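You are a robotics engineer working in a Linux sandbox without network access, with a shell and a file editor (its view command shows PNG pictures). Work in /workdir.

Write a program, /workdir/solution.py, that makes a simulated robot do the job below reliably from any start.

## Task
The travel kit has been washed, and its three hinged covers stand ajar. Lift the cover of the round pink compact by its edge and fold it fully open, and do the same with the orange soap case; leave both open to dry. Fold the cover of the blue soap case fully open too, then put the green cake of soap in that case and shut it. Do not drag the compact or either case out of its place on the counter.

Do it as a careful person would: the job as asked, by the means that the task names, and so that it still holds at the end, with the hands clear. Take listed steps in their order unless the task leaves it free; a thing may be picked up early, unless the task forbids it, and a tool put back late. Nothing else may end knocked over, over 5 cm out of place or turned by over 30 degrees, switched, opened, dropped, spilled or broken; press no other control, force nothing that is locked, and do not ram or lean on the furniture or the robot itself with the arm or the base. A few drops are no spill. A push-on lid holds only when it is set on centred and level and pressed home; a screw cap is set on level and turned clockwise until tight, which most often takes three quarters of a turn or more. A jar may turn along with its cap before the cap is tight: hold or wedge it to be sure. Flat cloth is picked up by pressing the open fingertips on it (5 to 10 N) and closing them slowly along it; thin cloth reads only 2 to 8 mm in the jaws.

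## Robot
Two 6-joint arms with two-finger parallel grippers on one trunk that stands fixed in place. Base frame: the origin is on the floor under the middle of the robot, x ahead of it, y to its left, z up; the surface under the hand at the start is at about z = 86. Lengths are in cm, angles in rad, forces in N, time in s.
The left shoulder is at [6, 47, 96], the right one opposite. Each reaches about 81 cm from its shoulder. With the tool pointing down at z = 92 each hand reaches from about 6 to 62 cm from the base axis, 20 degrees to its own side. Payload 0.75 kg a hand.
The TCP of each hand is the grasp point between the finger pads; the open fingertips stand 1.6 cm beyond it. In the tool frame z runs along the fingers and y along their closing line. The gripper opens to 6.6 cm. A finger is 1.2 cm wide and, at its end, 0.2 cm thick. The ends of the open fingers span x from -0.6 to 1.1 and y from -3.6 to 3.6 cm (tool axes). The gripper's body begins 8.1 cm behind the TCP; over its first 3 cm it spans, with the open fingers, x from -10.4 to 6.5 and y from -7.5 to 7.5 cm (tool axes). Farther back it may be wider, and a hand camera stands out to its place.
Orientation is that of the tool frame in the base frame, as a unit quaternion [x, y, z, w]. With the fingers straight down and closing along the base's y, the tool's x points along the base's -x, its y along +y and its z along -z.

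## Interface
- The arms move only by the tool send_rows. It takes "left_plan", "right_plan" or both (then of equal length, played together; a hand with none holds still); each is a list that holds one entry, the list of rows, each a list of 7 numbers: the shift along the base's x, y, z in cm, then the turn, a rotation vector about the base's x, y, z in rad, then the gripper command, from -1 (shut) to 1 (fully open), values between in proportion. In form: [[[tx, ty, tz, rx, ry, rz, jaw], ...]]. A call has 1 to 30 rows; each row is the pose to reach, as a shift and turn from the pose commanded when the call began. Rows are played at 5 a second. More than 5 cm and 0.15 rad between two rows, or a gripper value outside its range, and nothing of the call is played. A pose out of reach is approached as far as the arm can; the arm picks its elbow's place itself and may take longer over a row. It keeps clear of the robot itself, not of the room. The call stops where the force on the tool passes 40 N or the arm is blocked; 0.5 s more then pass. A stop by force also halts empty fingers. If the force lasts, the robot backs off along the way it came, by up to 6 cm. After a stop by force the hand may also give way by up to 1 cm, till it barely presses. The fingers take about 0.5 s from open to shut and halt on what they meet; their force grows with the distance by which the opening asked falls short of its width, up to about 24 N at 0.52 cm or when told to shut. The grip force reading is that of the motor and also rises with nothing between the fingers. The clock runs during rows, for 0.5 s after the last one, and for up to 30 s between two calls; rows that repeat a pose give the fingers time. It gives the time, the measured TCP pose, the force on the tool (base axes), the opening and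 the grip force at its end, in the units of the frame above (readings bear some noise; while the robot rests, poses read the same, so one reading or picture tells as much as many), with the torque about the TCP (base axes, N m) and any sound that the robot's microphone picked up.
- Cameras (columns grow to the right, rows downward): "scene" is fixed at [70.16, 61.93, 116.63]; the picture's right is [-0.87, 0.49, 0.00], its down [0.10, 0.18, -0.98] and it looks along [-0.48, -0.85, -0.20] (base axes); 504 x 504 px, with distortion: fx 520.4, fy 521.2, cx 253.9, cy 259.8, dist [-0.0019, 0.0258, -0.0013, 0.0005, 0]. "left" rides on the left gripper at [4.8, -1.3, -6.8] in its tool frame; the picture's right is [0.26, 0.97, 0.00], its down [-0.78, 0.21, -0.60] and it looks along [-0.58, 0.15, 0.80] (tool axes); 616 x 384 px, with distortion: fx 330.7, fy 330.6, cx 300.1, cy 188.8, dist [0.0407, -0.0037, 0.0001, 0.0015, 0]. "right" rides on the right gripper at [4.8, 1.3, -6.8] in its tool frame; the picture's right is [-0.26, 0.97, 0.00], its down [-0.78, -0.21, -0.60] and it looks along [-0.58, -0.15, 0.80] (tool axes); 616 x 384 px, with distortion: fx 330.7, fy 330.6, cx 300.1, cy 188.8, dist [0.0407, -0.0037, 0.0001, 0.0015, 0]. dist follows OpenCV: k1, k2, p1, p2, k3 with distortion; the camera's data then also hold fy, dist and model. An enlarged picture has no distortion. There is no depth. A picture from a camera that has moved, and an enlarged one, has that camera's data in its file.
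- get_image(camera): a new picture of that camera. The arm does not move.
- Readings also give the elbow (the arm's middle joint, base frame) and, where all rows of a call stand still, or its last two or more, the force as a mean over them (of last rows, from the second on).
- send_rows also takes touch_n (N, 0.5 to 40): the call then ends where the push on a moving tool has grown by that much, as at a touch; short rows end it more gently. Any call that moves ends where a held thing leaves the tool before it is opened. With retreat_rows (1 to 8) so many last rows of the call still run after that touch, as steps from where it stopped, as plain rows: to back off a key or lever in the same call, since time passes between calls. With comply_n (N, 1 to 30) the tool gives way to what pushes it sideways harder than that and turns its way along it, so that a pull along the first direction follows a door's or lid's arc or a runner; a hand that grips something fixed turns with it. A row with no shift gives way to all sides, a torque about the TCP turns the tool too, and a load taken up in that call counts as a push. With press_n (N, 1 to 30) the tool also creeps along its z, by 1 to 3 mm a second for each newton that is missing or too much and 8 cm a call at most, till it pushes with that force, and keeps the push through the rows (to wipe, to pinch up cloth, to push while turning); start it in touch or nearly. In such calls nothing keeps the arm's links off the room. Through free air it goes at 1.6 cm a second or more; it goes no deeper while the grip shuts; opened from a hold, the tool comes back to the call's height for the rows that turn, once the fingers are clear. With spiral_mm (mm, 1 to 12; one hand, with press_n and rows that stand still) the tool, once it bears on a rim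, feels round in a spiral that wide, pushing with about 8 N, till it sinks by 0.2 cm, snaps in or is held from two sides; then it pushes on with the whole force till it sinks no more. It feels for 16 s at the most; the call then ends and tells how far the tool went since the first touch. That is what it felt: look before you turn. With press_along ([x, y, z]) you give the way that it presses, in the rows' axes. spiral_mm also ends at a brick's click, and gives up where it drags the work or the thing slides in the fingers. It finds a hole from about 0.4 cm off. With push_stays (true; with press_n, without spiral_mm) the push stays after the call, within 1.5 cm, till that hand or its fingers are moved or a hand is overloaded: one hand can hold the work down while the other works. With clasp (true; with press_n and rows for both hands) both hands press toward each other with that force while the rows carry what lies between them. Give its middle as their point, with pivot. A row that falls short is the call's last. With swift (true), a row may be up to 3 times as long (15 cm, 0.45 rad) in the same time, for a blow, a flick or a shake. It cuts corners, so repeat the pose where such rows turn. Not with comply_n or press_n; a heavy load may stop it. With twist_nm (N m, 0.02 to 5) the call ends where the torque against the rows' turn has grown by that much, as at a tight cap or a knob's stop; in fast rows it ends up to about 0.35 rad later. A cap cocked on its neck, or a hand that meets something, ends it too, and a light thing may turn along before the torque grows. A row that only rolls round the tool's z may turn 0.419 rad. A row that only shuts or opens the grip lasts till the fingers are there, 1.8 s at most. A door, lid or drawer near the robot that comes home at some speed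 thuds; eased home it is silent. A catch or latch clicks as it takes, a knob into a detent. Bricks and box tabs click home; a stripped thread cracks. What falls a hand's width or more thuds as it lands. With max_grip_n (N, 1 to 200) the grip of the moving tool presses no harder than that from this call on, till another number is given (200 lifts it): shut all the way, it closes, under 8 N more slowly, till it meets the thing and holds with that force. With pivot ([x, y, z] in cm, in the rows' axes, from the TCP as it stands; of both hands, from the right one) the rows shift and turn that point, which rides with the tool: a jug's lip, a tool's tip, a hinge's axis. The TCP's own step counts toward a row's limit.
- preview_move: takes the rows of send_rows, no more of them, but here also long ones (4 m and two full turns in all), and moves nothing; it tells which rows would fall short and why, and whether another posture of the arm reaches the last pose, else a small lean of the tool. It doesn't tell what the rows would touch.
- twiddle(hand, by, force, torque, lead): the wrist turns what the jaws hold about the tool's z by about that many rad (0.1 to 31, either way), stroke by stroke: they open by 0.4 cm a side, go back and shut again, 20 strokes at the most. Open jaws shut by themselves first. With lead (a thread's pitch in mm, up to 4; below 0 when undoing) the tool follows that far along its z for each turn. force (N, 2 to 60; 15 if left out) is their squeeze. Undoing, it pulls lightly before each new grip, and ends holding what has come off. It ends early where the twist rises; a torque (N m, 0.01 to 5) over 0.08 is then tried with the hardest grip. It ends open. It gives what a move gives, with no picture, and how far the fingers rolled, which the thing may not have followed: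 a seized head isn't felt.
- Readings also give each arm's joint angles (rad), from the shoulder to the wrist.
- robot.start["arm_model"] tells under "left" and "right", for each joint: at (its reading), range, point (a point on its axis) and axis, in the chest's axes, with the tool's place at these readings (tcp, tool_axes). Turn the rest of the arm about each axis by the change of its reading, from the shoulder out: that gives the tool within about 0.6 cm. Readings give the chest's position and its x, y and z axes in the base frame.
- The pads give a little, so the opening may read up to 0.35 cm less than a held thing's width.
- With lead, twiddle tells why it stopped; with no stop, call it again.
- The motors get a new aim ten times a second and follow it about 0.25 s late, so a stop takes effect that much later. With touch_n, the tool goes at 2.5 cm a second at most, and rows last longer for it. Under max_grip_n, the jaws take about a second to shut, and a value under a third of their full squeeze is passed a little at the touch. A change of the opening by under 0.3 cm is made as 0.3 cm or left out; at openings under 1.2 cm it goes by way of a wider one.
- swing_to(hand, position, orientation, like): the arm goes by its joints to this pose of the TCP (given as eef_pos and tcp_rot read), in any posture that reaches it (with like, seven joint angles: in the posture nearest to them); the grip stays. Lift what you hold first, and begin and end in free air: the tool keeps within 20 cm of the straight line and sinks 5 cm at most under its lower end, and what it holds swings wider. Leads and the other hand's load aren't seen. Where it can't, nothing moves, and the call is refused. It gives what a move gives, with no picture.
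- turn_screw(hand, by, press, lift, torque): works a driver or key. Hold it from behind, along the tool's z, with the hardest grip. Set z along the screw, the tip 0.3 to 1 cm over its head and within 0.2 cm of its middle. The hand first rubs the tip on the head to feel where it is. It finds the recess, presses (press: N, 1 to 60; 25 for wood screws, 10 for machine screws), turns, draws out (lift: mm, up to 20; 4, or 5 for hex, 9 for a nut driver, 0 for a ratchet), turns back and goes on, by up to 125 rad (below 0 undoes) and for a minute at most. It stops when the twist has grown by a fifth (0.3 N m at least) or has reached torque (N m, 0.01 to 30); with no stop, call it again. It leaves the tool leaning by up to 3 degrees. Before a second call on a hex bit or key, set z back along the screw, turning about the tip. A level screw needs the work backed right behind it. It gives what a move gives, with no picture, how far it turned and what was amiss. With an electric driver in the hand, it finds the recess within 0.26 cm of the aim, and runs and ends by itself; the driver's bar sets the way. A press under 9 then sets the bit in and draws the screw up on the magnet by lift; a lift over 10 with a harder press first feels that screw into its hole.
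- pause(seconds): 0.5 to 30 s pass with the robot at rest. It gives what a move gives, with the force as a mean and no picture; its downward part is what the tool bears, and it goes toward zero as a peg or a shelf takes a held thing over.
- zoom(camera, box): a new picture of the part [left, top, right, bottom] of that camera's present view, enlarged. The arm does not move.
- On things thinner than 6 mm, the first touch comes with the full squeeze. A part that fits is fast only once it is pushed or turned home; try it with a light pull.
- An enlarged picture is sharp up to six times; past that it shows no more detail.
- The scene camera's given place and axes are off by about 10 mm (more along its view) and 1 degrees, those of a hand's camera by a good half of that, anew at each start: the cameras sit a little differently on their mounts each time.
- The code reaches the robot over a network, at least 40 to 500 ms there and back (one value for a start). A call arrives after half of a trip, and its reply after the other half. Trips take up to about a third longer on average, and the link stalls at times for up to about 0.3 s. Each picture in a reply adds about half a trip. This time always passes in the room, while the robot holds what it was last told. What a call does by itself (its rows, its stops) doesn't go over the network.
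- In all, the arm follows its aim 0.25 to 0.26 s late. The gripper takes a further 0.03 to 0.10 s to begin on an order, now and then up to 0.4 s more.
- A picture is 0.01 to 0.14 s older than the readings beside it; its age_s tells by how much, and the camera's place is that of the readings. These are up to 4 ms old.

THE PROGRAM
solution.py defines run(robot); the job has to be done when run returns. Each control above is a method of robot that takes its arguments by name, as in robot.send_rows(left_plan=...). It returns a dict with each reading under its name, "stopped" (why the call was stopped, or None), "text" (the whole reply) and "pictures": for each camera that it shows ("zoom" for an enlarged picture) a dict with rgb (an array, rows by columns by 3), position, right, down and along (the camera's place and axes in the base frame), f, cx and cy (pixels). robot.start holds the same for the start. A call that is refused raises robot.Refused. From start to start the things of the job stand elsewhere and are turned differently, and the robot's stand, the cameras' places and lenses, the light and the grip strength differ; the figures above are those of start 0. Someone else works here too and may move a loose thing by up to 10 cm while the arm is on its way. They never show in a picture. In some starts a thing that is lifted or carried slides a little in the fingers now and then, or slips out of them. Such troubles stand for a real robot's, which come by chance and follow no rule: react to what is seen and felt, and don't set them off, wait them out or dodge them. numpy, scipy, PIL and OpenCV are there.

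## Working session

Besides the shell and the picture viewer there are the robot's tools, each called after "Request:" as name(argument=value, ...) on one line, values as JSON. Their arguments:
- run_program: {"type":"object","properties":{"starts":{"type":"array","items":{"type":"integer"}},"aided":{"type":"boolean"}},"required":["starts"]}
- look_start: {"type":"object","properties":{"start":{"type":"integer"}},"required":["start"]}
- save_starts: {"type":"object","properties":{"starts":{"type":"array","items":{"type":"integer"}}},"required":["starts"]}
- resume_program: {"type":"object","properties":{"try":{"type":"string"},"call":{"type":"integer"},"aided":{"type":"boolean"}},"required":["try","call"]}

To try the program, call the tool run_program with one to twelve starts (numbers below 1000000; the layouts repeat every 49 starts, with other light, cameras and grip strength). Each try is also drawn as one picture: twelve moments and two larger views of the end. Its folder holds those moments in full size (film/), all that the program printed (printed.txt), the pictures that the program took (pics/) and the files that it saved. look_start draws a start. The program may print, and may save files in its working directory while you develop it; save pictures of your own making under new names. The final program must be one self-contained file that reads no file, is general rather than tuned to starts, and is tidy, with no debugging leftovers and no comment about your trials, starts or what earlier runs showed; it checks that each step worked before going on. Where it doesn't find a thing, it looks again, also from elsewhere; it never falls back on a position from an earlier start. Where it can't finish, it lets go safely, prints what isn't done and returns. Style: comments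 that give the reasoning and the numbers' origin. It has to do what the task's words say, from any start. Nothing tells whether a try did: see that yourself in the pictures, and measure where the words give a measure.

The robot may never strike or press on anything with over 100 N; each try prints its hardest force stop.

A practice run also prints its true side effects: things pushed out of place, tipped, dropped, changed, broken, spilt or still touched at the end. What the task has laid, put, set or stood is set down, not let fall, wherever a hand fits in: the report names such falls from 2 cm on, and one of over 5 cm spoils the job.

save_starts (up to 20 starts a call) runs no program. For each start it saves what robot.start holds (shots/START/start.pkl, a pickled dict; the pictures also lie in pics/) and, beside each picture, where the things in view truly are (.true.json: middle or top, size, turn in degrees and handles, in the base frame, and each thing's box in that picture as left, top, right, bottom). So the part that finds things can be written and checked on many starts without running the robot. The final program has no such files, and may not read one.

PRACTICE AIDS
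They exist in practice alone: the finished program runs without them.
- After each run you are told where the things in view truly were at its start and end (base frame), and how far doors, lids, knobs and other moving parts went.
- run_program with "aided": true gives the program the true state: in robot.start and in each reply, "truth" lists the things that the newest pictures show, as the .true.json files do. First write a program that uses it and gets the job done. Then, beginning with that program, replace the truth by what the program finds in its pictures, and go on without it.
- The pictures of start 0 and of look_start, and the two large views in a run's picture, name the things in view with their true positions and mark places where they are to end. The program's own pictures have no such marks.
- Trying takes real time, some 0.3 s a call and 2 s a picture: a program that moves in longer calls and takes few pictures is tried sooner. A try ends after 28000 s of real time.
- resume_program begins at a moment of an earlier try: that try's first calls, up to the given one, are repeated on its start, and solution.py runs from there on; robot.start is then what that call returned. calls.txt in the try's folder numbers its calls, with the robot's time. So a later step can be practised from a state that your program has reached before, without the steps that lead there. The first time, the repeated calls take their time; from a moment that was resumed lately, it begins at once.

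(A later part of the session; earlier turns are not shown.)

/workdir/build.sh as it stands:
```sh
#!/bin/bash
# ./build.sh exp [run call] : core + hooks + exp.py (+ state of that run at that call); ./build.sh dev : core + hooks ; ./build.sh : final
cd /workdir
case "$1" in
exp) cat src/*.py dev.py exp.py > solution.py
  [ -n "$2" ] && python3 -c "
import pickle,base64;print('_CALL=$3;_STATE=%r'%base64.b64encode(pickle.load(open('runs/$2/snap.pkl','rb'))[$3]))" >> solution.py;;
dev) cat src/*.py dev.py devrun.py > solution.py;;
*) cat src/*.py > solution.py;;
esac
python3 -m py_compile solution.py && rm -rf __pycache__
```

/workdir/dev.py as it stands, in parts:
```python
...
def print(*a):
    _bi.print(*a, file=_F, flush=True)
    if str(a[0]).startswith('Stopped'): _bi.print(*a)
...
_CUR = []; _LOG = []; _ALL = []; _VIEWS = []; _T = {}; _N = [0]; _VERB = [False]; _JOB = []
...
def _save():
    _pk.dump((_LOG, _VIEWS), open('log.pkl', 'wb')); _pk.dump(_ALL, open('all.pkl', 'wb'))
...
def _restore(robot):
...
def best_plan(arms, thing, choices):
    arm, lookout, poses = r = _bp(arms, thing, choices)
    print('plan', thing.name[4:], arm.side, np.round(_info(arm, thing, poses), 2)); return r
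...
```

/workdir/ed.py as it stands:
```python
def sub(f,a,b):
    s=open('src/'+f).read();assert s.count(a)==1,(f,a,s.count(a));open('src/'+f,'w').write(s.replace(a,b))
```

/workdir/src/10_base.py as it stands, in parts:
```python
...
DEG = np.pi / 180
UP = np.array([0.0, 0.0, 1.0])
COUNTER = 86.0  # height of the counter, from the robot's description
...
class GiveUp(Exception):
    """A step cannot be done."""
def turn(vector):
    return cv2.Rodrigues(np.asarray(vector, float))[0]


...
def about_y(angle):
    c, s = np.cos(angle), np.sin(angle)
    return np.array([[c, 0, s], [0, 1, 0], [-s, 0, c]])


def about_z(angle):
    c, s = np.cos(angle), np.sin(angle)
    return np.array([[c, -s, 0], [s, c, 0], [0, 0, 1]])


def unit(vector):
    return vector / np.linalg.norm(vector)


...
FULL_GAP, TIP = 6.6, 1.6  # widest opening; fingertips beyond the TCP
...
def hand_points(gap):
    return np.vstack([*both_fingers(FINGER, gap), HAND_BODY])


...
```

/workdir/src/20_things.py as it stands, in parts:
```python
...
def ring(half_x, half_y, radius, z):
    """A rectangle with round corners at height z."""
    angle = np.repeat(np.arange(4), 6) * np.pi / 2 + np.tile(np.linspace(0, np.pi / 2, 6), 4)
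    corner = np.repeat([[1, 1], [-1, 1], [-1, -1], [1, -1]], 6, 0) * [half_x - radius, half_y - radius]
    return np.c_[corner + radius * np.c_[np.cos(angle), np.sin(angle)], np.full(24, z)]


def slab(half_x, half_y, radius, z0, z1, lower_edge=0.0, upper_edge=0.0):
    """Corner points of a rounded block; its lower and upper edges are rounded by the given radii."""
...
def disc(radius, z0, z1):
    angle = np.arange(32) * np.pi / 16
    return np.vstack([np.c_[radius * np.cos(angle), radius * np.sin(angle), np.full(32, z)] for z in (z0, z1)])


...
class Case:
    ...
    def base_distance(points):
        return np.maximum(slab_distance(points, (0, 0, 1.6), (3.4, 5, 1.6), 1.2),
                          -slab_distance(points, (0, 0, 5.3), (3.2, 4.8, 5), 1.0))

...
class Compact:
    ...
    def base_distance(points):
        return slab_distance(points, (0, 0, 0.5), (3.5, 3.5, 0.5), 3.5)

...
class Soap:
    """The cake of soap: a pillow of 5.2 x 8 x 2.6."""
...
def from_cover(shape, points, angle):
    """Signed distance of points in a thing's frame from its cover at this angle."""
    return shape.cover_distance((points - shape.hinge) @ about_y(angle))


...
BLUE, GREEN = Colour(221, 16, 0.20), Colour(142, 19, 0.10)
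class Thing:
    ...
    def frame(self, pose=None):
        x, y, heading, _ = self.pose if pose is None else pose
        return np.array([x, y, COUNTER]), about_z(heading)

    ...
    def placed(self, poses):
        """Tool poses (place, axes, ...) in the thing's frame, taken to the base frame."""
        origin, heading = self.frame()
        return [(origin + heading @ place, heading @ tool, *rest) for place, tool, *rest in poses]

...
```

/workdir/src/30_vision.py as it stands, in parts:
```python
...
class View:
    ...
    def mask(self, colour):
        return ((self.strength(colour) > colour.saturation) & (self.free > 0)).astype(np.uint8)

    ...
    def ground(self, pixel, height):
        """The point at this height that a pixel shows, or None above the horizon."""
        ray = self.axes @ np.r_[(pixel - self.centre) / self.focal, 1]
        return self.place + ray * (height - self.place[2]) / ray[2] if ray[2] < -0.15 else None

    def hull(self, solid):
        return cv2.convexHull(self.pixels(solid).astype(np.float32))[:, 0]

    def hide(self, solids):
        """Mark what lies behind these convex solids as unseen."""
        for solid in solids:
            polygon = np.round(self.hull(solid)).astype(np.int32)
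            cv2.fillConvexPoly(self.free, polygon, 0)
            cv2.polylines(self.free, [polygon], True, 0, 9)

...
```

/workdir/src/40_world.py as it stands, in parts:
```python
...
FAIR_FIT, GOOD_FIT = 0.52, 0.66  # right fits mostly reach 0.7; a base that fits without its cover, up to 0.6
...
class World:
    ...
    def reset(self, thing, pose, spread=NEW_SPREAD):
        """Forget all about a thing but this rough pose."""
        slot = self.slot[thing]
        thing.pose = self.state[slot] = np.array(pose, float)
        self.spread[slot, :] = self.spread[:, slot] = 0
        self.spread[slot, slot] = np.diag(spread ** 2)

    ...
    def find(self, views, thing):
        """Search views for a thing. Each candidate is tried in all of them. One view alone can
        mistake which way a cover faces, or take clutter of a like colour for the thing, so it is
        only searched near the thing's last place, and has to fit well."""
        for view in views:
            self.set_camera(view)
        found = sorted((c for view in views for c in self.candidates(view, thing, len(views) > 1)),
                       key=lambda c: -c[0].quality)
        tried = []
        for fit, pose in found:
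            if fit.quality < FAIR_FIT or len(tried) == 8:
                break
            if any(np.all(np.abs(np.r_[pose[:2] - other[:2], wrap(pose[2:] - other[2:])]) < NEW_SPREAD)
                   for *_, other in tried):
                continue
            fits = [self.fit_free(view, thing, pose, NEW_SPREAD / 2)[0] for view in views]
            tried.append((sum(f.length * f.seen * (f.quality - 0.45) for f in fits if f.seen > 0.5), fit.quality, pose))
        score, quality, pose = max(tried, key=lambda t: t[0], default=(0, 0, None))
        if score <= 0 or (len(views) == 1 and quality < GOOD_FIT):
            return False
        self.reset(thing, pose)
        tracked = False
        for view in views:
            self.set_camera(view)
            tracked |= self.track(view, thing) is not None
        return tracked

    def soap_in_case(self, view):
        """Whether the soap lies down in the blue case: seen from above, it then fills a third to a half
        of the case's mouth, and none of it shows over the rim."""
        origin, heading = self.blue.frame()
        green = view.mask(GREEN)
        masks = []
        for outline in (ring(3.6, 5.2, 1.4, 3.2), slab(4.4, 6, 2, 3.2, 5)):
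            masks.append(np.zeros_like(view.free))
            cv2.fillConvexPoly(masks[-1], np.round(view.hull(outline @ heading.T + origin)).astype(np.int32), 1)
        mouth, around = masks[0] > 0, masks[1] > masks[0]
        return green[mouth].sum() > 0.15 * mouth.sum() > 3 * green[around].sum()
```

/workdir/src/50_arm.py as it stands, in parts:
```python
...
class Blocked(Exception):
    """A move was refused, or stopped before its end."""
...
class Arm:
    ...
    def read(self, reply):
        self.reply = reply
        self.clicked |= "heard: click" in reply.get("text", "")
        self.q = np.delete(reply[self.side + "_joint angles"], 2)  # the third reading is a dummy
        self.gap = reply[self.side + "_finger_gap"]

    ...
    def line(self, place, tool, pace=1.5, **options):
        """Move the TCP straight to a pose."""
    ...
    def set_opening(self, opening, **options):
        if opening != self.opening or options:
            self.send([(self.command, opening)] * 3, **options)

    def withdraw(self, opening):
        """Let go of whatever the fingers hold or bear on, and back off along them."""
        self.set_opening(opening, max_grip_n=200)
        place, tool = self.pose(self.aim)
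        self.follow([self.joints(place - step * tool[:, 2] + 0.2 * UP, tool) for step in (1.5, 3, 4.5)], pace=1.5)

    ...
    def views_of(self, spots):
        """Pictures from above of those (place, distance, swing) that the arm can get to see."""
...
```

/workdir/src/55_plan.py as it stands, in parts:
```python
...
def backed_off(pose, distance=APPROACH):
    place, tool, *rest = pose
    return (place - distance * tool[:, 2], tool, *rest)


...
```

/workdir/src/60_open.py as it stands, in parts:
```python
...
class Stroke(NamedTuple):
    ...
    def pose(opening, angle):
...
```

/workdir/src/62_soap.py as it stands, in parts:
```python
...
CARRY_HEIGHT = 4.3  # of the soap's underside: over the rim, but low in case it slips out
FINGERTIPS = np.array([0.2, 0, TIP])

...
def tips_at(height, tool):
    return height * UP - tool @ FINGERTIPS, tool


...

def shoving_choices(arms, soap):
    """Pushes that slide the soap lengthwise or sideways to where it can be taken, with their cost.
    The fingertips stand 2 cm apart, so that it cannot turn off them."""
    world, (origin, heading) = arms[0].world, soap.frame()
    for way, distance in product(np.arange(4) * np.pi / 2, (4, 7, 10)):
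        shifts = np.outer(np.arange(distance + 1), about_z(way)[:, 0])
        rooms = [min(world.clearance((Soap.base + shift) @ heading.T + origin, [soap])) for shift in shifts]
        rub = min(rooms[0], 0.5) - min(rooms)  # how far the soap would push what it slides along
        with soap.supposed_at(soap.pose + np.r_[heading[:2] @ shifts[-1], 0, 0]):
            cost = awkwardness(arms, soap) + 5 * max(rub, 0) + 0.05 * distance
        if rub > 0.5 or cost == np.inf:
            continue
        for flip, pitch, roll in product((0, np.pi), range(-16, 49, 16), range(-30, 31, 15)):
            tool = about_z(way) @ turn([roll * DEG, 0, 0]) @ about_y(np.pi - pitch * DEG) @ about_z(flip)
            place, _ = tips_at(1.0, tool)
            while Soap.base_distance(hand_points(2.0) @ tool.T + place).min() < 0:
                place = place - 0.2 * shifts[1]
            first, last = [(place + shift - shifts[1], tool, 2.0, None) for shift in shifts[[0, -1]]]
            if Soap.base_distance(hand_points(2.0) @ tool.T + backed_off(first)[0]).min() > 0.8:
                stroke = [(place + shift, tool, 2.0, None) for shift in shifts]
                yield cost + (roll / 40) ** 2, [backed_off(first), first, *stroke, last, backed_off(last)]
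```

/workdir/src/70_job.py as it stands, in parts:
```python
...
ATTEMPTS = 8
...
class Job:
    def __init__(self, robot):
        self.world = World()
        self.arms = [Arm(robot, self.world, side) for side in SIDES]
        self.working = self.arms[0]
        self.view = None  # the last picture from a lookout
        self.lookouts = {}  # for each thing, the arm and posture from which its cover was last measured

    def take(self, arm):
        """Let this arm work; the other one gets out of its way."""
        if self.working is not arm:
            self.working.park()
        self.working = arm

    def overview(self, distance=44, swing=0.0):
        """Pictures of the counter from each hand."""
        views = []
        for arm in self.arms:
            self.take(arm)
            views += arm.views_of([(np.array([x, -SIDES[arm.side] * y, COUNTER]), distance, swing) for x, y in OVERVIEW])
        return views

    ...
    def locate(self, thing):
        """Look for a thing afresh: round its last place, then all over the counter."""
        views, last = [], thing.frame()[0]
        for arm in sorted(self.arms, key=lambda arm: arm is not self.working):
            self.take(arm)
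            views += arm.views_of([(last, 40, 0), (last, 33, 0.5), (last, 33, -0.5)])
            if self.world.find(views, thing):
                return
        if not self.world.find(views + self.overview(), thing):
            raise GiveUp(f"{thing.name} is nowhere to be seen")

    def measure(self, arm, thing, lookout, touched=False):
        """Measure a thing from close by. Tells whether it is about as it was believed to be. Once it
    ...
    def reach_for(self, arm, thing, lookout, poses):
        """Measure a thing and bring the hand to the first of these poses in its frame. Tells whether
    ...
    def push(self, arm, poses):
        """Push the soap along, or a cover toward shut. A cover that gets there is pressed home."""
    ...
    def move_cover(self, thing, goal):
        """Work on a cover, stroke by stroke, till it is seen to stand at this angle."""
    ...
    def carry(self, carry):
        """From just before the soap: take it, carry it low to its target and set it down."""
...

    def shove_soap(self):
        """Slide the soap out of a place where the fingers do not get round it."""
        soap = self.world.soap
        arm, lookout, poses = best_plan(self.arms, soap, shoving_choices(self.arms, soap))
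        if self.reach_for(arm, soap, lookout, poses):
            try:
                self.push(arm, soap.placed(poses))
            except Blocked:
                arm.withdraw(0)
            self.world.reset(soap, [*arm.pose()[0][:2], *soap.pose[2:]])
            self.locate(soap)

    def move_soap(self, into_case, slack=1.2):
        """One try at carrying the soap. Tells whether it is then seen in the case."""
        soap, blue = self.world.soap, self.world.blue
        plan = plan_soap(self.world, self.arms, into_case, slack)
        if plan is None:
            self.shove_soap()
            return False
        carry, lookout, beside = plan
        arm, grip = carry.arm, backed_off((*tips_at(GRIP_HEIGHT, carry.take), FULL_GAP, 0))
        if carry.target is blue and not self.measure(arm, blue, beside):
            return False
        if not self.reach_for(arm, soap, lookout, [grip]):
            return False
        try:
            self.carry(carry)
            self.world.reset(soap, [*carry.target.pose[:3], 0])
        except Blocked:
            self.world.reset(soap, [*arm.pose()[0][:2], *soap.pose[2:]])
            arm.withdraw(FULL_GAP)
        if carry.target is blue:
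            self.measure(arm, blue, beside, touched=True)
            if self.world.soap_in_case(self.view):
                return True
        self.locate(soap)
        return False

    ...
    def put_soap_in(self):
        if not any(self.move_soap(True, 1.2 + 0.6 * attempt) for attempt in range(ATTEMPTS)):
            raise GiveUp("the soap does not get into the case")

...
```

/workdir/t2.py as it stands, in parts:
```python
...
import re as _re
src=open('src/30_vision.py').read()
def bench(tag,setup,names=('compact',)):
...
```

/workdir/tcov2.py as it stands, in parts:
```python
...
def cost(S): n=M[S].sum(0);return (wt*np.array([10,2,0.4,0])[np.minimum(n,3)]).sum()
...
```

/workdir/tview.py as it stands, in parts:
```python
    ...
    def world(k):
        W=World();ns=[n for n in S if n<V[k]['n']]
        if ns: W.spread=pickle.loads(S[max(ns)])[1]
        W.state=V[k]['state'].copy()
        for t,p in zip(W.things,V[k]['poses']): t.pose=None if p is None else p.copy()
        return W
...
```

```bash
cd /workdir; cp -r src src_bak_1230b; python - <<'E'
from ed import sub
sub('30_vision.py','''    def hide(self, solids):''','''    def region(self, solid):
        """Which pixels a convex solid covers."""
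        return cv2.fillConvexPoly(np.zeros_like(self.free), np.round(self.hull(solid)).astype(np.int32), 1) > 0

    def hide(self, solids):''')
sub('40_world.py','''        green = view.mask(GREEN)
        masks = []
        for outline in (ring(3.6, 5.2, 1.4, 3.2), slab(4.4, 6, 2, 3.2, 5)):
            masks.append(np.zeros_like(view.free))
            cv2.fillConvexPoly(masks[-1], np.round(view.hull(outline @ heading.T + origin)).astype(np.int32), 1)
        mouth, around = masks[0] > 0, masks[1] > masks[0]
        return green[mouth].sum() > 0.15 * mouth.sum() > 3 * green[around].sum()
''','''        green = view.mask(GREEN)
        mouth, wider = [view.region(solid @ heading.T + origin) for solid in (ring(3.6, 5.2, 1.4, 3.2), slab(4.4, 6, 2, 3.2, 5))]
        return green[mouth].sum() > 0.15 * mouth.sum() > 3 * green[wider & ~mouth].sum()

    def soap_at_case(self, views):
        """Roughly where soap that leans on the blue case is, from the view with most green there; or None."""
        origin, heading = self.blue.frame()
        near = ring(10.4, 12, 8, 3) @ heading.T + origin  # leaning end on, it reaches 7 cm out
        patches = [(np.argwhere(view.mask(GREEN) & view.region(near))[:, ::-1], view) for view in views]
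        patch, view = max(patches, key=lambda entry: len(entry[0]), default=([], None))
        return view.ground(patch.mean(0), COUNTER + 3) if len(patch) > 500 else None  # a sixth of the whole soap
''')
sub('62_soap.py','''def shoving_choices(arms, soap):
    """Pushes that slide the soap lengthwise or sideways to where it can be taken, with their cost.
    The fingertips stand 2 cm apart, so that it cannot turn off them."""
''','''def rakes(way):
    """Tool axes that have the fingers side by side across this heading, with their cost."""
    for flip, pitch, roll in product((0, np.pi), range(-48, 49, 16), range(-45, 46, 15)):
        yield (roll / 40) ** 2 + (min(pitch, 0) / 40) ** 2, about_z(way) @ turn([roll * DEG, 0, 0]) @ about_y(np.pi - pitch * DEG) @ about_z(flip)


def raking(places, tool):
    """The stroke that goes through these places, and ends by drawing back one step."""
    stroke = [(place, tool, RAKE_GAP, None) for place in places]
    return [backed_off(stroke[0]), *stroke, stroke[-2], backed_off(stroke[-2])]


def shoving_choices(arms, soap):
    """Pushes that slide the soap lengthwise or sideways to where it can be taken, with their cost."""
''')
s=open('src/62_soap.py').read()
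i=s.index("        for flip, pitch, roll in product((0, np.pi), range(-16, 49, 16)")
s=s[:i]+'''        for awkward, tool in rakes(way):
            hand, place = hand_points(RAKE_GAP) @ tool.T, tips_at(1.0, tool)[0]
            while Soap.base_distance(hand + place).min() < 0:
                place = place - 0.2 * shifts[1]
            poses = raking([place - shifts[1], *(place + shifts)], tool)
            if Soap.base_distance(hand + poses[0][0]).min() > 0.8:
                yield cost + awkward, poses


def brushing_choices(case, spot):
    """Sweeps just over the rim of a case, for soap that leans on it with its middle at `spot`. The soap
    goes the way that its weight would take it: in if its middle is within the walls, and else off."""
    origin, heading = case.frame()
    spot = (spot - origin) @ heading * [1, 1, 0]
    axis = np.clip(spot, [0, -1.6, 0], [0, 1.6, 0])  # on the line from which the walls are 3.2 cm off
    inside, out = np.linalg.norm(spot - axis) < 3.2, unit(spot - axis)
    way, length = (-out, 4) if inside else (out, 8)
    for awkward, tool in rakes(np.arctan2(way[1], way[0])):
        hand = hand_points(RAKE_GAP) @ tool.T
        first = axis + 3.2 * out - 4 * way - tool @ FINGERTIPS * [1, 1, 0] + (3.6 - hand[:, 2].min()) * UP
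        poses = raking(first + np.outer(np.arange(length + 1), way), tool)
        if all(from_cover(Case, hand + place, case.pose[3]).min() > 1 for place, *_ in poses):
            yield awkward, poses
'''
s=s.replace("FINGERTIPS = np.array","RAKE_GAP = 2.0  # for pushing the soap; between fingertips so far apart it cannot turn away\nFINGERTIPS = np.array")
open('src/62_soap.py','w').write(s)
sub('70_job.py','''    def shove_soap(self):
        """Slide the soap out of a place where the fingers do not get round it."""
        soap = self.world.soap
        arm, lookout, poses = best_plan(self.arms, soap, shoving_choices(self.arms, soap))
        if self.reach_for(arm, soap, lookout, poses):
            try:
                self.push(arm, soap.placed(poses))
            except Blocked:
                arm.withdraw(0)
            self.world.reset(soap, [*arm.pose()[0][:2], *soap.pose[2:]])
            self.locate(soap)
''','''    def rake_soap(self, thing, choices):
        """Push the soap by the best of these strokes, which are given in a thing's frame."""
        arm, lookout, poses = best_plan(self.arms, thing, choices)
        if self.reach_for(arm, thing, lookout, poses):
            try:
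                self.push(arm, thing.placed(poses))
            except Blocked:
                arm.withdraw(0)
            self.world.reset(self.world.soap, [*arm.pose()[0][:2], *self.world.soap.pose[2:]])

    def soap_arrived(self, arm, beside):
        """Whether the soap is seen to lie in the case. If it has slipped, it is found again; and if it
        then lies nowhere flat, it may lean on the case, and is brushed down."""
        soap, blue = self.world.soap, self.world.blue
        for _ in range(ATTEMPTS // 2):
            self.measure(arm, blue, beside, touched=True)
            if self.world.soap_in_case(self.view):
                return True
            with suppress(GiveUp):
                self.locate(soap)
                return False
            self.take(arm)
            spot = self.world.soap_at_case(arm.views_of([(blue.frame()[0], 36, swing) for swing in (0, 0.5, -0.5)]))
            if spot is None:
                break
            self.world.reset(soap, [*spot[:2], *soap.pose[2:]])
            self.rake_soap(blue, brushing_choices(blue, spot))
        raise GiveUp("the soap is nowhere to be seen lying flat")
''')
sub('70_job.py','''            self.shove_soap()
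            return False''','''            self.rake_soap(soap, shoving_choices(self.arms, soap))
            self.locate(soap)
            return False''')
sub('70_job.py','''        if carry.target is blue:
            self.measure(arm, blue, beside, touched=True)
            if self.world.soap_in_case(self.view):
                return True
        self.locate(soap)''','''        if carry.target is blue:
            return self.soap_arrived(arm, beside)
        self.locate(soap)''')
E
cat > exp.py <<'E'
def run(robot):
    try:
        J = _restore(robot); W = J.world
        _CUR[:] = [W.soap, W.blue]
        old = Job.soap_in_hand
        def drop(s, arm, grip):
            Job.soap_in_hand = old
            place, tool = arm.pose(arm.aim); h = W.blue.frame()[1]
            arm.line(place + h @ [DROP[0], DROP[1], 0], about_z(DROP[2] * DEG) @ tool)
            arm.set_opening(FULL_GAP); robot.pause(seconds=1); _N[0] += 1
            raise Blocked('dropped')
        if DROP: Job.soap_in_hand = drop
        sac = World.soap_at_case
        def sac2(s, views):
            r = sac(s, views); print('spot', r); return r
        World.soap_at_case = sac2
        if LOC: J.locate(W.soap)
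        if not (ARR and J.soap_arrived(J.working, J.working.q)): J.put_soap_in()
        print('DONE')
        if SHUT: J.move_cover(W.blue, 0)
    except GiveUp as e: print('Stopped', e)
    finally: _save()
SHUT = True; LOC = False; ARR = True
DROP = None
E
./build.sh exp 046_start176 314; grep -n "^31[3-6]" runs/046_start176/calls.txt
```

```text
313:313 709.5 s send_rows
314:314 712.1 s send_rows
315:315 716.6 s send_rows
316:316 720.0 s send_rows
```

Request:
resume_program(try="046_start176", call=314, aided=true)

```text
start 176: the program ran to its end; ended at 1239 s after 241 calls; force stops 0; side effects: none; picture: runs/047_start176/film.png
truly, at the start (base frame, cm): compact lid middle [50.5, -20.0, 90.0], turned to 50.0 degrees (shut 0.0, open 125.0); soap case lid middle [50.9, 5.3, 91.5], turned to 29.8 degrees (shut 0.0, open 130.0); soap case lid middle [39.7, 13.0, 91.5], turned to 29.8 degrees (shut 0.0, open 130.0); cake of soap middle [36.8, -11.1, 87.3], turned -128.0 degrees; soap case middle [50.6, 4.6, 87.6], turned -21.0 degrees; soap case middle [39.0, 13.0, 87.6], turned -90.0 degrees; folded glasses middle [55.9, -67.0, 88.1], turned -85.0 degrees; silver bangle middle [56.9, -83.0, 86.6], turned 0.0 degrees; press stud middle [51.6, 21.5, 86.7], turned -96.0 degrees; press stud middle [51.5, 24.2, 86.7], turned -100.0 degrees; press stud middle [54.1, 21.6, 86.7], turned -91.0 degrees; press stud middle [51.8, 26.8, 86.7], turned -88.0 degrees; stud tray middle [53.9, 23.0, 86.7], turned -90.0 degrees; press stud middle [54.1, 24.4, 86.7], turned -100.0 degrees; press stud middle [54.2, 26.9, 86.7], turned -99.0 degrees; measuring jug middle [58.8, -45.0, 93.2], turned -60.0 degrees
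truly, at the end (base frame, cm): compact lid middle [54.7, -19.4, 89.8], turned to 125.0 degrees (shut 0.0, open 125.0); soap case lid middle [53.6, 11.4, 91.6], turned to 130.0 degrees (shut 0.0, open 130.0); soap case lid middle [42.9, 13.4, 92.7], turned to 94.6 degrees (shut 0.0, open 130.0); cake of soap middle [41.0, 0.4, 88.6], turned 163.0 degrees; soap case middle [51.3, 5.8, 87.6], turned -22.0 degrees; thread spool middle [50.9, 44.0, 88.6], turned 0.0 degrees; thimble middle [48.9, 50.0, 87.1], turned 0.0 degrees; tailor chalk middle [49.9, 35.9, 86.3], turned 20.0 degrees; leather tab middle [51.9, 60.0, 86.2], turned -86.0 degrees; thread spool middle [58.9, 45.0, 88.6], turned 0.0 degrees; press stud middle [51.8, 26.8, 86.7], turned -88.0 degrees; press stud middle [51.5, 24.2, 86.7], turned -100.0 degrees; press stud middle [54.2, 26.9, 86.7], turned -99.0 degrees; powder compact middle [49.0, -19.9, 86.5], turned -86.0 degrees; leather tab middle [58.9, 61.0, 86.2], turned -86.0 degrees; press stud middle [54.1, 24.4, 86.7], turned -100.0 degrees
truly, parts that move: compact lid turns from 0 (shut) to 125 (open) degrees: 50 at the start, 49.9 to 125 on the way, 125 at the end; soap case lid turns from 0 (shut) to 130 (open) degrees: 29.8 at the start, 29.8 to 29.8 on the way, 29.8 at the end; soap case lid turns from 0 (shut) to 130 (open) degrees: 29.8 at the start, 29.8 to 29.8 on the way, 29.8 at the end; cleaner start button slides from 0 (shut) to 3 (open) mm: -0 at the start, -0 to -0 on the way, -0 at the end; press lever turns from 0 (shut) to 38 (open) degrees: -0 at the start, -0 to -0 on the way, -0 at the end; platform top drawer slides from 0 (shut) to 346 (open) mm: 0 at the start, 0 to 0 on the way, 0 at the end; peg jaw turns from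 0 (shut) to 22 (open) degrees: -0 at the start, -0 to -0 on the way, -0 at the end; soap case lid turns from 0 (shut) to 130 (open) degrees: 29.8 at the start, 29.8 to 29.8 on the way, 29.8 at the end
Stopped the soap is nowhere to be seen
```

```bash
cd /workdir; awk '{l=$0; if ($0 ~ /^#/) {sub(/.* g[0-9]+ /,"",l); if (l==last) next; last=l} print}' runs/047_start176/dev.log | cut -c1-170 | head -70
```

```text
#315 e[ 0  0 -1] gap 6.6/6.6 F[0 1 5] g0 47.5 1.3 88.3 156 50 0 | 51.3 5.8 87.6 -22 0 130 |
 #319 view 51 blue case q 0.64 seen 1.00 est [ 51.68   5.87 -22.79 129.67] chg [-0.09  0.14  0.02] true [51.3, 5.8, 87.6, -22.0, 0, 130.0]
 #321 view 52 blue case q 0.53 seen 0.92 est [ 51.74   5.86 -22.41 129.75] chg [0.1  0.   0.08] true [51.3, 5.8, 87.6, -22.0, 0, 130.0]
 #323 view 53 blue case q 0.86 seen 0.89 est [ 51.75   5.82 -22.38 130.05] chg [ 0.01 -0.1   0.  ] true [51.3, 5.8, 87.6, -22.0, 0, 130.0]
soap in case False
spot [46.86  1.6  89.  ]
plan blue case right [-1.    0.    2.   49.73  0.84  0.08  1.74 12.08]
 #370 view 71 blue case LOST est [ 51.75   5.82 -22.38 130.05] chg  true [51.3, 5.8, 87.6, -22.0, 0, 130.0]
 #374 view 72 blue case q 0.71 seen 1.00 est [ 51.79   5.79 -22.68 129.81] chg [-0.07 -0.02  0.03] true [51.3, 5.8, 87.6, -22.0, 0, 130.0]
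 #376 view 73 blue case q 0.73 seen 1.00 est [ 51.83   5.8  -22.47 129.39] chg [0.06 0.01 0.03] true [51.3, 5.8, 87.6, -22.0, 0, 130.0]
 #378 view 74 blue case LOST est [ 51.83   5.8  -22.47 129.39] chg  true [51.3, 5.8, 87.6, -22.0, 0, 130.0]
 #383 entry 75 blue case q 0.63 seen 0.39 est [ 51.8    5.74 -22.35 128.77] chg [-0.04 -0.08  0.  ] true [51.3, 5.8, 87.6, -22.0, 0, 130.0]
#386 e[2 1 4] gap 2.0/2.0 F[12 12 -4] g0 46.2 -1.3 88.6 155 100 0 | 51.3 5.8 87.6 -22 0 130 |
#387 e[2 0 6] gap 2.0/2.0 F[-12 -10   4] g0 46.6 -0.6 88.6 155 81 0 | 51.3 5.8 87.6 -22 0 130 |
#388 e[1 1 0] gap 2.0/2.0 F[13 13 -4] g0 46.4 -1 88.6 156 91 0 | 51.3 5.8 87.6 -22 0 130 |
#390 e[ 2 -1  1] gap 2.0/2.0 F[11  2  7] g0 46.4 -1 88.6 156 92 0 | 51.3 5.8 87.6 -22 0 130 |
 #394 view 76 blue case q 0.68 seen 0.73 est [ 51.66   5.91 -22.03 129.6 ] chg [0.   0.   0.05] true [51.3, 5.8, 87.6, -22.0, 0, 130.0]
soap in case False
 #397 view 77 soap LOST est [ 47.22  -0.38 -22.24   0.  ] chg  true [46.4, -1.0, 88.6, 156.0, 92, 0]
 #399 view 78 soap LOST est [ 47.22  -0.38 -22.24   0.  ] chg  true [46.4, -1.0, 88.6, 156.0, 92, 0]
 #401 view 79 soap LOST est [ 47.22  -0.38 -22.24   0.  ] chg  true [46.4, -1.0, 88.6, 156.0, 92, 0]
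 #405 view 80 soap q 0.64 seen 1.00 est [ 47.56  -0.33 -15.85   0.  ] chg [0.35 0.05 0.  ] true [46.4, -1.0, 88.6, 156.0, 92, 0]
 #407 view 81 soap LOST est [ 47.56  -0.33 -15.85   0.  ] chg  true [46.4, -1.0, 88.6, 156.0, 92, 0]
 #409 view 82 soap LOST est [ 47.56  -0.33 -15.85   0.  ] chg  true [46.4, -1.0, 88.6, 156.0, 92, 0]
 #413 view 83 soap LOST est [ 47.56  -0.33 -15.85   0.  ] chg  true [46.4, -1.0, 88.6, 156.0, 92, 0]
 #415 view 84 soap LOST est [ 47.56  -0.33 -15.85   0.  ] chg  true [46.4, -1.0, 88.6, 156.0, 92, 0]
 #417 view 85 soap LOST est [ 47.56  -0.33 -15.85   0.  ] chg  true [46.4, -1.0, 88.6, 156.0, 92, 0]
 #419 view 86 soap LOST est [ 47.56  -0.33 -15.85   0.  ] chg  true [46.4, -1.0, 88.6, 156.0, 92, 0]
 #422 view 87 soap LOST est [ 47.56  -0.33 -15.85   0.  ] chg  true [46.4, -1.0, 88.6, 156.0, 92, 0]
 #424 view 88 soap q 0.57 seen 1.00 est [ 47.47  -0.36 -16.92   0.  ] chg [-0.13 -0.03 -0.02] true [46.4, -1.0, 88.6, 156.0, 92, 0]
 #426 view 89 soap LOST est [ 47.47  -0.36 -16.92   0.  ] chg  true [46.4, -1.0, 88.6, 156.0, 92, 0]
 #428 view 90 soap q 0.61 seen 1.00 est [ 47.48  -0.3  -16.42   0.  ] chg [0.01 0.13 0.07] true [46.4, -1.0, 88.6, 156.0, 92, 0]
no hold
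plan soap right [-1.    0.    2.   33.65  0.91  0.04  2.31 10.32]
 #431 view 91 soap LOST est [ 47.48  -0.3  -16.42   0.  ] chg  true [46.4, -1.0, 88.6, 156.0, 92, 0]
 #434 view 92 soap LOST est [ 47.36  -0.43 -13.46   0.  ] chg  true [46.4, -1.0, 88.6, 156.0, 92, 0]
 #436 view 93 soap q 0.55 seen 1.00 est [ 47.5    0.05 -23.47   0.  ] chg [ 0.14  0.49 -0.01] true [46.4, -1.0, 88.6, 156.0, 92, 0]
 #438 view 94 soap LOST est [ 47.5    0.05 -23.47   0.  ] chg  true [46.4, -1.0, 88.6, 156.0, 92, 0]
 #443 view 95 soap q 0.53 seen 1.00 est [ 47.52  -0.5  -18.3    0.  ] chg [ 0.12 -0.01 -0.01] true [46.4, -1.0, 88.6, 156.0, 92, 0]
 #445 view 96 soap LOST est [ 47.52  -0.5  -18.3    0.  ] chg  true [46.4, -1.0, 88.6, 156.0, 92, 0]
 #447 view 97 soap LOST est [ 47.52  -0.5  -18.3    0.  ] chg  true [46.4, -1.0, 88.6, 156.0, 92, 0]
no hold
plan soap right [-1.    0.    2.   33.65  0.93  0.03  2.65 10.47]
 #450 view 98 soap LOST est [ 47.52  -0.5  -18.3    0.  ] chg  true [46.4, -1.0, 88.6, 156.0, 92, 0]
 #453 view 99 soap q 0.58 seen 1.00 est [ 47.4   -0.46 -15.17   0.  ] chg [ 0.    0.   -0.01] true [46.4, -1.0, 88.6, 156.0, 92, 0]
 #455 view 100 soap LOST est [ 47.4   -0.46 -15.17   0.  ] chg  true [46.4, -1.0, 88.6, 156.0, 92, 0]
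 #457 view 101 soap LOST est [ 47.4   -0.46 -15.17   0.  ] chg  true [46.4, -1.0, 88.6, 156.0, 92, 0]
 #462 entry 102 soap LOST est [ 47.4   -0.46 -15.17   0.  ] chg  true [46.4, -1.0, 88.6, 156.0, 92, 0]
 #465 view 103 soap LOST est [ 47.4   -0.46 -15.17   0.  ] chg  true [46.4, -1.0, 88.6, 156.0, 92, 0]
 #468 view 104 soap q 0.56 seen 1.00 est [ 47.36  -0.4  -14.8    0.  ] chg [ 0.26 -0.65 -0.01] true [46.4, -1.0, 88.6, 156.0, 92, 0]
 #470 view 105 soap LOST est [ 47.36  -0.4  -14.8    0.  ] chg  true [46.4, -1.0, 88.6, 156.0, 92, 0]
 #472 view 106 soap LOST est [ 47.36  -0.4  -14.8    0.  ] chg  true [46.4, -1.0, 88.6, 156.0, 92, 0]
 #477 entry 107 soap LOST est [ 47.36  -0.4  -14.8    0.  ] chg  true [46.4, -1.0, 88.6, 156.0, 92, 0]
#480 e[2 1 2] gap 2.0/2.0 F[11 12 -4] g0 40.9 0.5 88.6 164 92 0 | 51.3 5.8 87.6 -22 0 130 |
#482 e[0 0 2] gap 2.0/2.0 F[12 13 -5] g0 41 0.4 88.6 163 92 0 | 51.3 5.8 87.6 -22 0 130 |
 #486 view 108 soap q 0.53 seen 1.00 est [ 42.06   1.07 -13.02   0.  ] chg [ 0.69  1.75 -0.  ] true [41.0, 0.4, 88.6, 163.0, 92, 0]
 #488 view 109 soap LOST est [ 42.06   1.07 -13.02   0.  ] chg  true [41.0, 0.4, 88.6, 163.0, 92, 0]
 #490 view 110 soap LOST est [ 42.06   1.07 -13.02   0.  ] chg  true [41.0, 0.4, 88.6, 163.0, 92, 0]
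 #494 view 111 soap LOST est [ 42.06   1.07 -13.02   0.  ] chg  true [41.0, 0.4, 88.6, 163.0, 92, 0]
 #496 view 112 soap LOST est [ 42.06   1.07 -13.02   0.  ] chg  true [41.0, 0.4, 88.6, 163.0, 92, 0]
 #498 view 113 soap LOST est [ 42.06   1.07 -13.02   0.  ] chg  true [41.0, 0.4, 88.6, 163.0, 92, 0]
 #500 view 114 soap LOST est [ 42.06   1.07 -13.02   0.  ] chg  true [41.0, 0.4, 88.6, 163.0, 92, 0]
 #502 view 115 soap LOST est [ 42.06   1.07 -13.02   0.  ] chg  true [41.0, 0.4, 88.6, 163.0, 92, 0]
 #504 view 116 soap LOST est [ 42.06   1.07 -13.02   0.  ] chg  true [41.0, 0.4, 88.6, 163.0, 92, 0]
 #506 view 117 soap LOST est [ 42.06   1.07 -13.02   0.  ] chg  true [41.0, 0.4, 88.6, 163.0, 92, 0]
 #509 view 118 soap LOST est [ 42.06   1.07 -13.02   0.  ] chg  true [41.0, 0.4, 88.6, 163.0, 92, 0]
 #511 view 119 soap q 0.58 seen 0.80 est [ 42.03   1.02 -13.28   0.  ] chg [-0.04 -0.08 -0.03] true [41.0, 0.4, 88.6, 163.0, 92, 0]
 #513 view 120 soap LOST est [ 42.03   1.02 -13.28   0.  ] chg  true [41.0, 0.4, 88.6, 163.0, 92, 0]
 #515 view 121 soap LOST est [ 42.03   1.02 -13.28   0.  ] chg  true [41.0, 0.4, 88.6, 163.0, 92, 0]
plan soap left cost 1.24 direct
```

```bash
cd /workdir; cat runs/03[78]_*/dev.log runs/046*/dev.log runs/039*/dev.log runs/04[0-5]*/dev.log | grep -E " view [0-9]+ soap" | awk '{ if ($5=="LOST") print "LOST"; else printf "%.2f\n", int($6*20)/20 }' | sort | uniq -c; cat tfind.py | head -40; ls shots | wc -l; sed -n '/#514/,$p' runs/047_start176/dev.log | awk '{l=$0; if ($0 ~ /^#/) {sub(/.* g[0-9]+ /,"",l); if (l==last) next; last=l} print}' | cut -c1-150 | tail -12
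```

```text
      7 0.60
      9 0.65
     17 0.70
     20 0.75
     35 0.80
     26 0.85
     28 0.90
      5 0.95
     10 LOST
import pickle,sys,time,glob
exec(''.join(open(f).read() for f in sorted(glob.glob('src/[1-4]*.py'))))
np.set_printoptions(precision=2,suppress=True,linewidth=200)
L=pickle.load(open('layouts.pkl','rb'));out=[]
for s in range(int(sys.argv[1]),int(sys.argv[2])):
    st=pickle.load(open(f'shots/{s}/start.pkl','rb'));W=World();o=L[s%49]
    for side in SIDES:
        v=View(st['pictures'][side],side,6.6);ok=W.learn_mount(v);W.set_camera(v)
        for k,a in(('compact',50),('orange',29.8),('blue',29.8),('soap',0)):
            th=getattr(W,k);t=time.time();c=W.candidates(v,th);tr=np.array([*o[k][:2],(o[k][2]+90)*DEG,a*DEG])
            org,hd=th.frame(tr);pts=v.outline([x@hd.T+org for x in th.solids(a*DEG)])[0];vis=v.sees(v.pixels(pts)).mean()
            rec=[]
            for f,p in c:
                e=p-tr;e[2]=wrap(e[2]) if k!='soap' else wrap(2*e[2])/2
                rec.append((f.quality,f.seen,np.hypot(*e[:2]),e[2]/DEG,e[3]/DEG))
            out.append((s,side,k,ok,vis,rec,time.time()-t))
pickle.dump(out,open(f'/tmp/find{sys.argv[1]}.pkl','wb'))
60
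 #500 view 114 soap LOST est [ 42.06   1.07 -13.02   0.  ] chg  true [41.0, 0.4, 88.6, 163.0, 92, 0]
 #502 view 115 soap LOST est [ 42.06   1.07 -13.02   0.  ] chg  true [41.0, 0.4, 88.6, 163.0, 92, 0]
 #504 view 116 soap LOST est [ 42.06   1.07 -13.02   0.  ] chg  true [41.0, 0.4, 88.6, 163.0, 92, 0]
 #506 view 117 soap LOST est [ 42.06   1.07 -13.02   0.  ] chg  true [41.0, 0.4, 88.6, 163.0, 92, 0]
 #509 view 118 soap LOST est [ 42.06   1.07 -13.02   0.  ] chg  true [41.0, 0.4, 88.6, 163.0, 92, 0]
 #511 view 119 soap q 0.58 seen 0.80 est [ 42.03   1.02 -13.28   0.  ] chg [-0.04 -0.08 -0.03] true [41.0, 0.4, 88.6, 163.0, 92, 0]
 #513 view 120 soap LOST est [ 42.03   1.02 -13.28   0.  ] chg  true [41.0, 0.4, 88.6, 163.0, 92, 0]
 #515 view 121 soap LOST est [ 42.03   1.02 -13.28   0.  ] chg  true [41.0, 0.4, 88.6, 163.0, 92, 0]
plan soap left cost 1.24 direct
 #520 view 122 blue case q 0.71 seen 0.80 est [ 51.64   5.89 -22.1  129.64] chg [0.01 0.04 0.04] true [51.3, 5.8, 87.6, -22.0, 0, 130.0]
 #522 view 123 soap LOST est [ 42.03   1.02 -13.28   0.  ] chg  true [41.0, 0.4, 88.6, 163.0, 92, 0]
Stopped the soap is nowhere to be seen
```

```bash
cd /workdir; cat tview.py | head -50; cat devrun.py; ls runs/047_start176/pics | head -5;  ls runs/047_start176/pics | wc -l
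```

```text
"""helpers: views of a run, offline"""
import pickle,sys,time,glob,re
exec(''.join(open(f).read() for f in sorted(glob.glob('src/*.py'))))
np.set_printoptions(precision=2,suppress=True,linewidth=200)
def load(run):
    d='runs/'+run;LOG,V=pickle.load(open(d+'/log.pkl','rb'));S=pickle.load(open(d+'/snap.pkl','rb'))
    F=[f for f in sorted(glob.glob(d+'/pics/*.png')) if not f.split('/')[-1].startswith('000')]
    def view(k):
        v=V[k];return View({**v['pic'],'rgb':cv2.imread(F[k])[...,::-1]},v['side'],v['gap'])
    def world(k):
        W=World();ns=[n for n in S if n<V[k]['n']]
        if ns: W.spread=pickle.loads(S[max(ns)])[1]
        W.state=V[k]['state'].copy()
        for t,p in zip(W.things,V[k]['poses']): t.pose=None if p is None else p.copy()
        return W
    return V,view,world
if __name__=='__main__':
    V,view,world=load(sys.argv[1]);ks=[int(a) for a in sys.argv[3:]];W=world(ks[0]);th=W.things[int(sys.argv[2])];print(th.pose)
    vs=[view(k) for k in ks]
    for v in vs:
        W.set_camera(v);f,p=W.fit_free(v,th,th.pose,NEW_SPREAD/2);print('known: q %.2f seen %.2f len %.0f'%(f.quality,f.seen,f.length),p[:2],p[2:]/DEG)
        for f,p in sorted(W.candidates(v,th,len(vs)>1),key=lambda c:-c[0].quality)[:4]: print('   q %.2f seen %.2f len %.0f'%(f.quality,f.seen,f.length),p[:2],p[2:]/DEG)
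    print(W.find(vs,th),th.pose[:2],th.pose[2:]/DEG)
_run = run; _init = Job.__init__
def _i(s, r): _init(s, r); _JOB.append(s)
Job.__init__ = _i
def run(robot):
    try: _run(_Robot(robot))
    finally: _save()
362_left.json
362_left.png
365_left.json
365_left.png
367_left.json
176
```

```bash
cd /workdir; python - <<'E'
from ed import sub
s=open('src/40_world.py').read()
i=s.index("    def soap_at_case(self, views):")
s=s[:i]+'''    def green_patch(self, views):
        """For soap that does not lie flat: roughly where it is and the way across it, from the view
        that shows most green round its last place. Gives None if none shows a fair part of it."""
        near = disc(12, 3, 3) + self.soap.frame()[0]
        patches = [(np.argwhere(view.mask(GREEN) & view.region(near))[::9, ::-1], view) for view in views]
        patch, view = max(patches, key=lambda entry: len(entry[0]), default=([], None))
        if len(patch) < 60:  # the whole soap covers 2000 to 4000 pixels
            return None
        points = np.array([view.ground(pixel, COUNTER + 3) for pixel in patch])
        return points.mean(0), np.r_[np.linalg.eigh(np.cov(points[:, :2].T))[1][:, 0], 0]
'''
open('src/40_world.py','w').write(s)
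sub('40_world.py','''        only searched near the thing's last place, and has to fit well."""''','''        only searched near the thing's last place, and has to fit well. So has the soap, for on its
        edge it has much the same outline."""''')
sub('40_world.py','''        if score <= 0 or (len(views) == 1 and quality < GOOD_FIT):''','''        if score <= 0 or (quality < GOOD_FIT and (len(views) == 1 or thing is self.soap)):''')
s=open('src/62_soap.py').read()
i=s.index("def brushing_choices")
s=s[:i]+'''def brushing_choices(case, spot, across):
    """Sweeps at the height of the case's rim that lay the soap flat, in the case's frame. Soap that leans
    on the case goes in if its middle is within the walls, and else off; elsewhere it is pushed over."""
    origin, heading = case.frame()
    spot = (spot - origin) @ heading * [1, 1, 0]
    out = spot - np.clip(spot, [0, -1.6, 0], [0, 1.6, 0])  # from the line that has the walls 3.2 cm off
    beyond, out = np.linalg.norm(out) - 3.2, unit(out)
    wall = spot - beyond * out
    sweeps = ([(wall, -out, 0)] if beyond < 0 else [(wall, out, 7)] if beyond < 4
              else [(spot, side * across @ heading, 4) for side in (1, -1)])
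    for middle, way, past in sweeps:
        for awkward, tool in rakes(np.arctan2(way[1], way[0])):
            hand = hand_points(RAKE_GAP) @ tool.T
            level = middle - tool @ FINGERTIPS * [1, 1, 0] + (3.6 - hand[:, 2].min()) * UP
            poses = raking(level + np.outer(np.arange(-4, past + 1), way), tool)
            if all(from_cover(Case, hand + place, case.pose[3]).min() > 1 for place, *_ in poses):
                yield awkward, poses
'''
open('src/62_soap.py','w').write(s)
s=open('src/70_job.py').read()
i=s.index("    def soap_arrived");j=s.index("    def move_soap")
s=s[:i]+'''    def find_soap(self):
        """Look for the soap, and tell whether it lies flat. After a slip it may lean on the case or
        stand on its edge instead, and is then brushed down."""
        soap, blue = self.world.soap, self.world.blue
        try:
            self.locate(soap)
            return True
        except GiveUp:
            patch = self.world.green_patch(self.around)
            if patch is None:
                raise
        self.world.reset(soap, [*patch[0][:2], *soap.pose[2:]])
        self.rake_soap(blue, brushing_choices(blue, *patch))
        return False

'''+s[j:]
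open('src/70_job.py','w').write(s)
sub('70_job.py','''        if carry.target is blue:
            return self.soap_arrived(arm, beside)
        self.locate(soap)
        return False
''','''        for _ in range(ATTEMPTS // 2):
            if carry.target is blue:
                self.measure(arm, blue, beside, touched=True)
                if self.world.soap_in_case(self.view):
                    return True
            if self.find_soap():
                return False
        raise GiveUp("the soap does not come to lie flat")
''')
sub('70_job.py','''        views, last = [], thing.frame()[0]
        for arm in sorted(self.arms, key=lambda arm: arm is not self.working):
            self.take(arm)
            views += arm.views_of([(last, 40, 0), (last, 33, 0.5), (last, 33, -0.5)])
            if self.world.find(views, thing):
                return
        if not self.world.find(views + self.overview(), thing):''','''        self.around, last = [], thing.frame()[0]
        for arm in sorted(self.arms, key=lambda arm: arm is not self.working):
            self.take(arm)
            self.around += arm.views_of([(last, 40, 0), (last, 33, 0.5), (last, 33, -0.5)])
            if self.world.find(self.around, thing):
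                return
        if not self.world.find(self.around + self.overview(), thing):''')
sub('70_job.py','''        self.lookouts = {}''','''        self.around = []  # the last pictures round a place where a thing was sought
        self.lookouts = {}''')
s=open('exp.py').read()
s=s.replace('soap_at_case','green_patch').replace("        if not (ARR and J.soap_arrived(J.working, J.working.q)): J.put_soap_in()","        if ARR: any(J.find_soap() for _ in range(4))\n        J.put_soap_in()")
open('exp.py','w').write(s)
E
./build.sh exp 046_start176 314
```

```text
(no output)
```

Request:
resume_program(try="046_start176", call=314, aided=true)

```text
start 176: the program ran to its end; ended at 1004 s after 130 calls; force stops 0; side effects: none; picture: runs/048_start176/film.png
truly, at the start (base frame, cm): compact lid middle [50.5, -20.0, 90.0], turned to 50.0 degrees (shut 0.0, open 125.0); soap case lid middle [50.9, 5.3, 91.5], turned to 29.8 degrees (shut 0.0, open 130.0); soap case lid middle [39.7, 13.0, 91.5], turned to 29.8 degrees (shut 0.0, open 130.0); cake of soap middle [36.8, -11.1, 87.3], turned -128.0 degrees; soap case middle [50.6, 4.6, 87.6], turned -21.0 degrees; soap case middle [39.0, 13.0, 87.6], turned -90.0 degrees; folded glasses middle [55.9, -67.0, 88.1], turned -85.0 degrees; silver bangle middle [56.9, -83.0, 86.6], turned 0.0 degrees; press stud middle [51.6, 21.5, 86.7], turned -96.0 degrees; press stud middle [51.5, 24.2, 86.7], turned -100.0 degrees; press stud middle [54.1, 21.6, 86.7], turned -91.0 degrees; press stud middle [51.8, 26.8, 86.7], turned -88.0 degrees; stud tray middle [53.9, 23.0, 86.7], turned -90.0 degrees; press stud middle [54.1, 24.4, 86.7], turned -100.0 degrees; press stud middle [54.2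, 26.9, 86.7], turned -99.0 degrees; measuring jug middle [58.8, -45.0, 93.2], turned -60.0 degrees
truly, at the end (base frame, cm): compact lid middle [54.7, -19.4, 89.8], turned to 125.0 degrees (shut 0.0, open 125.0); soap case lid middle [51.3, 5.7, 89.8], turned to -0.0 degrees (shut 0.0, open 130.0); soap case lid middle [42.9, 13.4, 92.7], turned to 94.6 degrees (shut 0.0, open 130.0); cake of soap middle [51.4, 6.1, 87.7], turned 159.0 degrees; soap case middle [51.3, 5.7, 87.6], turned -22.0 degrees; powder compact middle [49.0, -19.9, 86.5], turned -86.0 degrees; soap case middle [38.7, 13.4, 87.6], turned -90.0 degrees; press stud middle [51.6, 21.5, 86.7], turned -96.0 degrees; press stud middle [54.1, 21.6, 86.7], turned -91.0 degrees; stud tray middle [53.9, 23.0, 86.7], turned -90.0 degrees; press stud middle [51.5, 24.2, 86.7], turned -100.0 degrees; press stud middle [54.1, 24.4, 86.7], turned -100.0 degrees; press lever middle [67.7, 14.0, 114.3], turned to -0.0 degrees (shut 0.0, open 38.0); press stud middle [51.8, 26.8, 86.7], turned -88.0 degrees; press stud middle [54.2, 26.9, 86.7], turned -99.0 degrees; press ram middle [75.4, 14.0, 101.1], slid to 0.0 (shut 0.0, open 3.8)
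truly, parts that move: compact lid turns from 0 (shut) to 125 (open) degrees: 50 at the start, 50 to 125 on the way, 125 at the end; soap case lid turns from 0 (shut) to 130 (open) degrees: 29.8 at the start, 29.8 to 29.8 on the way, 29.8 at the end; soap case lid turns from 0 (shut) to 130 (open) degrees: 29.8 at the start, 29.8 to 29.8 on the way, 29.8 at the end; soap case lid turns from 0 (shut) to 130 (open) degrees: 130 at the start, 130 to 130 on the way, 130 at the end; soap case lid turns from 0 (shut) to 130 (open) degrees: 94.6 at the start, 94.6 to 94.6 on the way, 94.6 at the end; platform top drawer slides from 0 (shut) to 346 (open) mm: 0 at the start, 0 to 0 on the way, 0 at the end; press ram slides from 0 (shut) to 38 (open) mm: 0 at the start, 0 to 0 on the way, 0 at the end; peg jaw turns from 0 (shut) to 22 (open) degrees: -0 at the start, -0 to -0 on the way, -0 at the end
```

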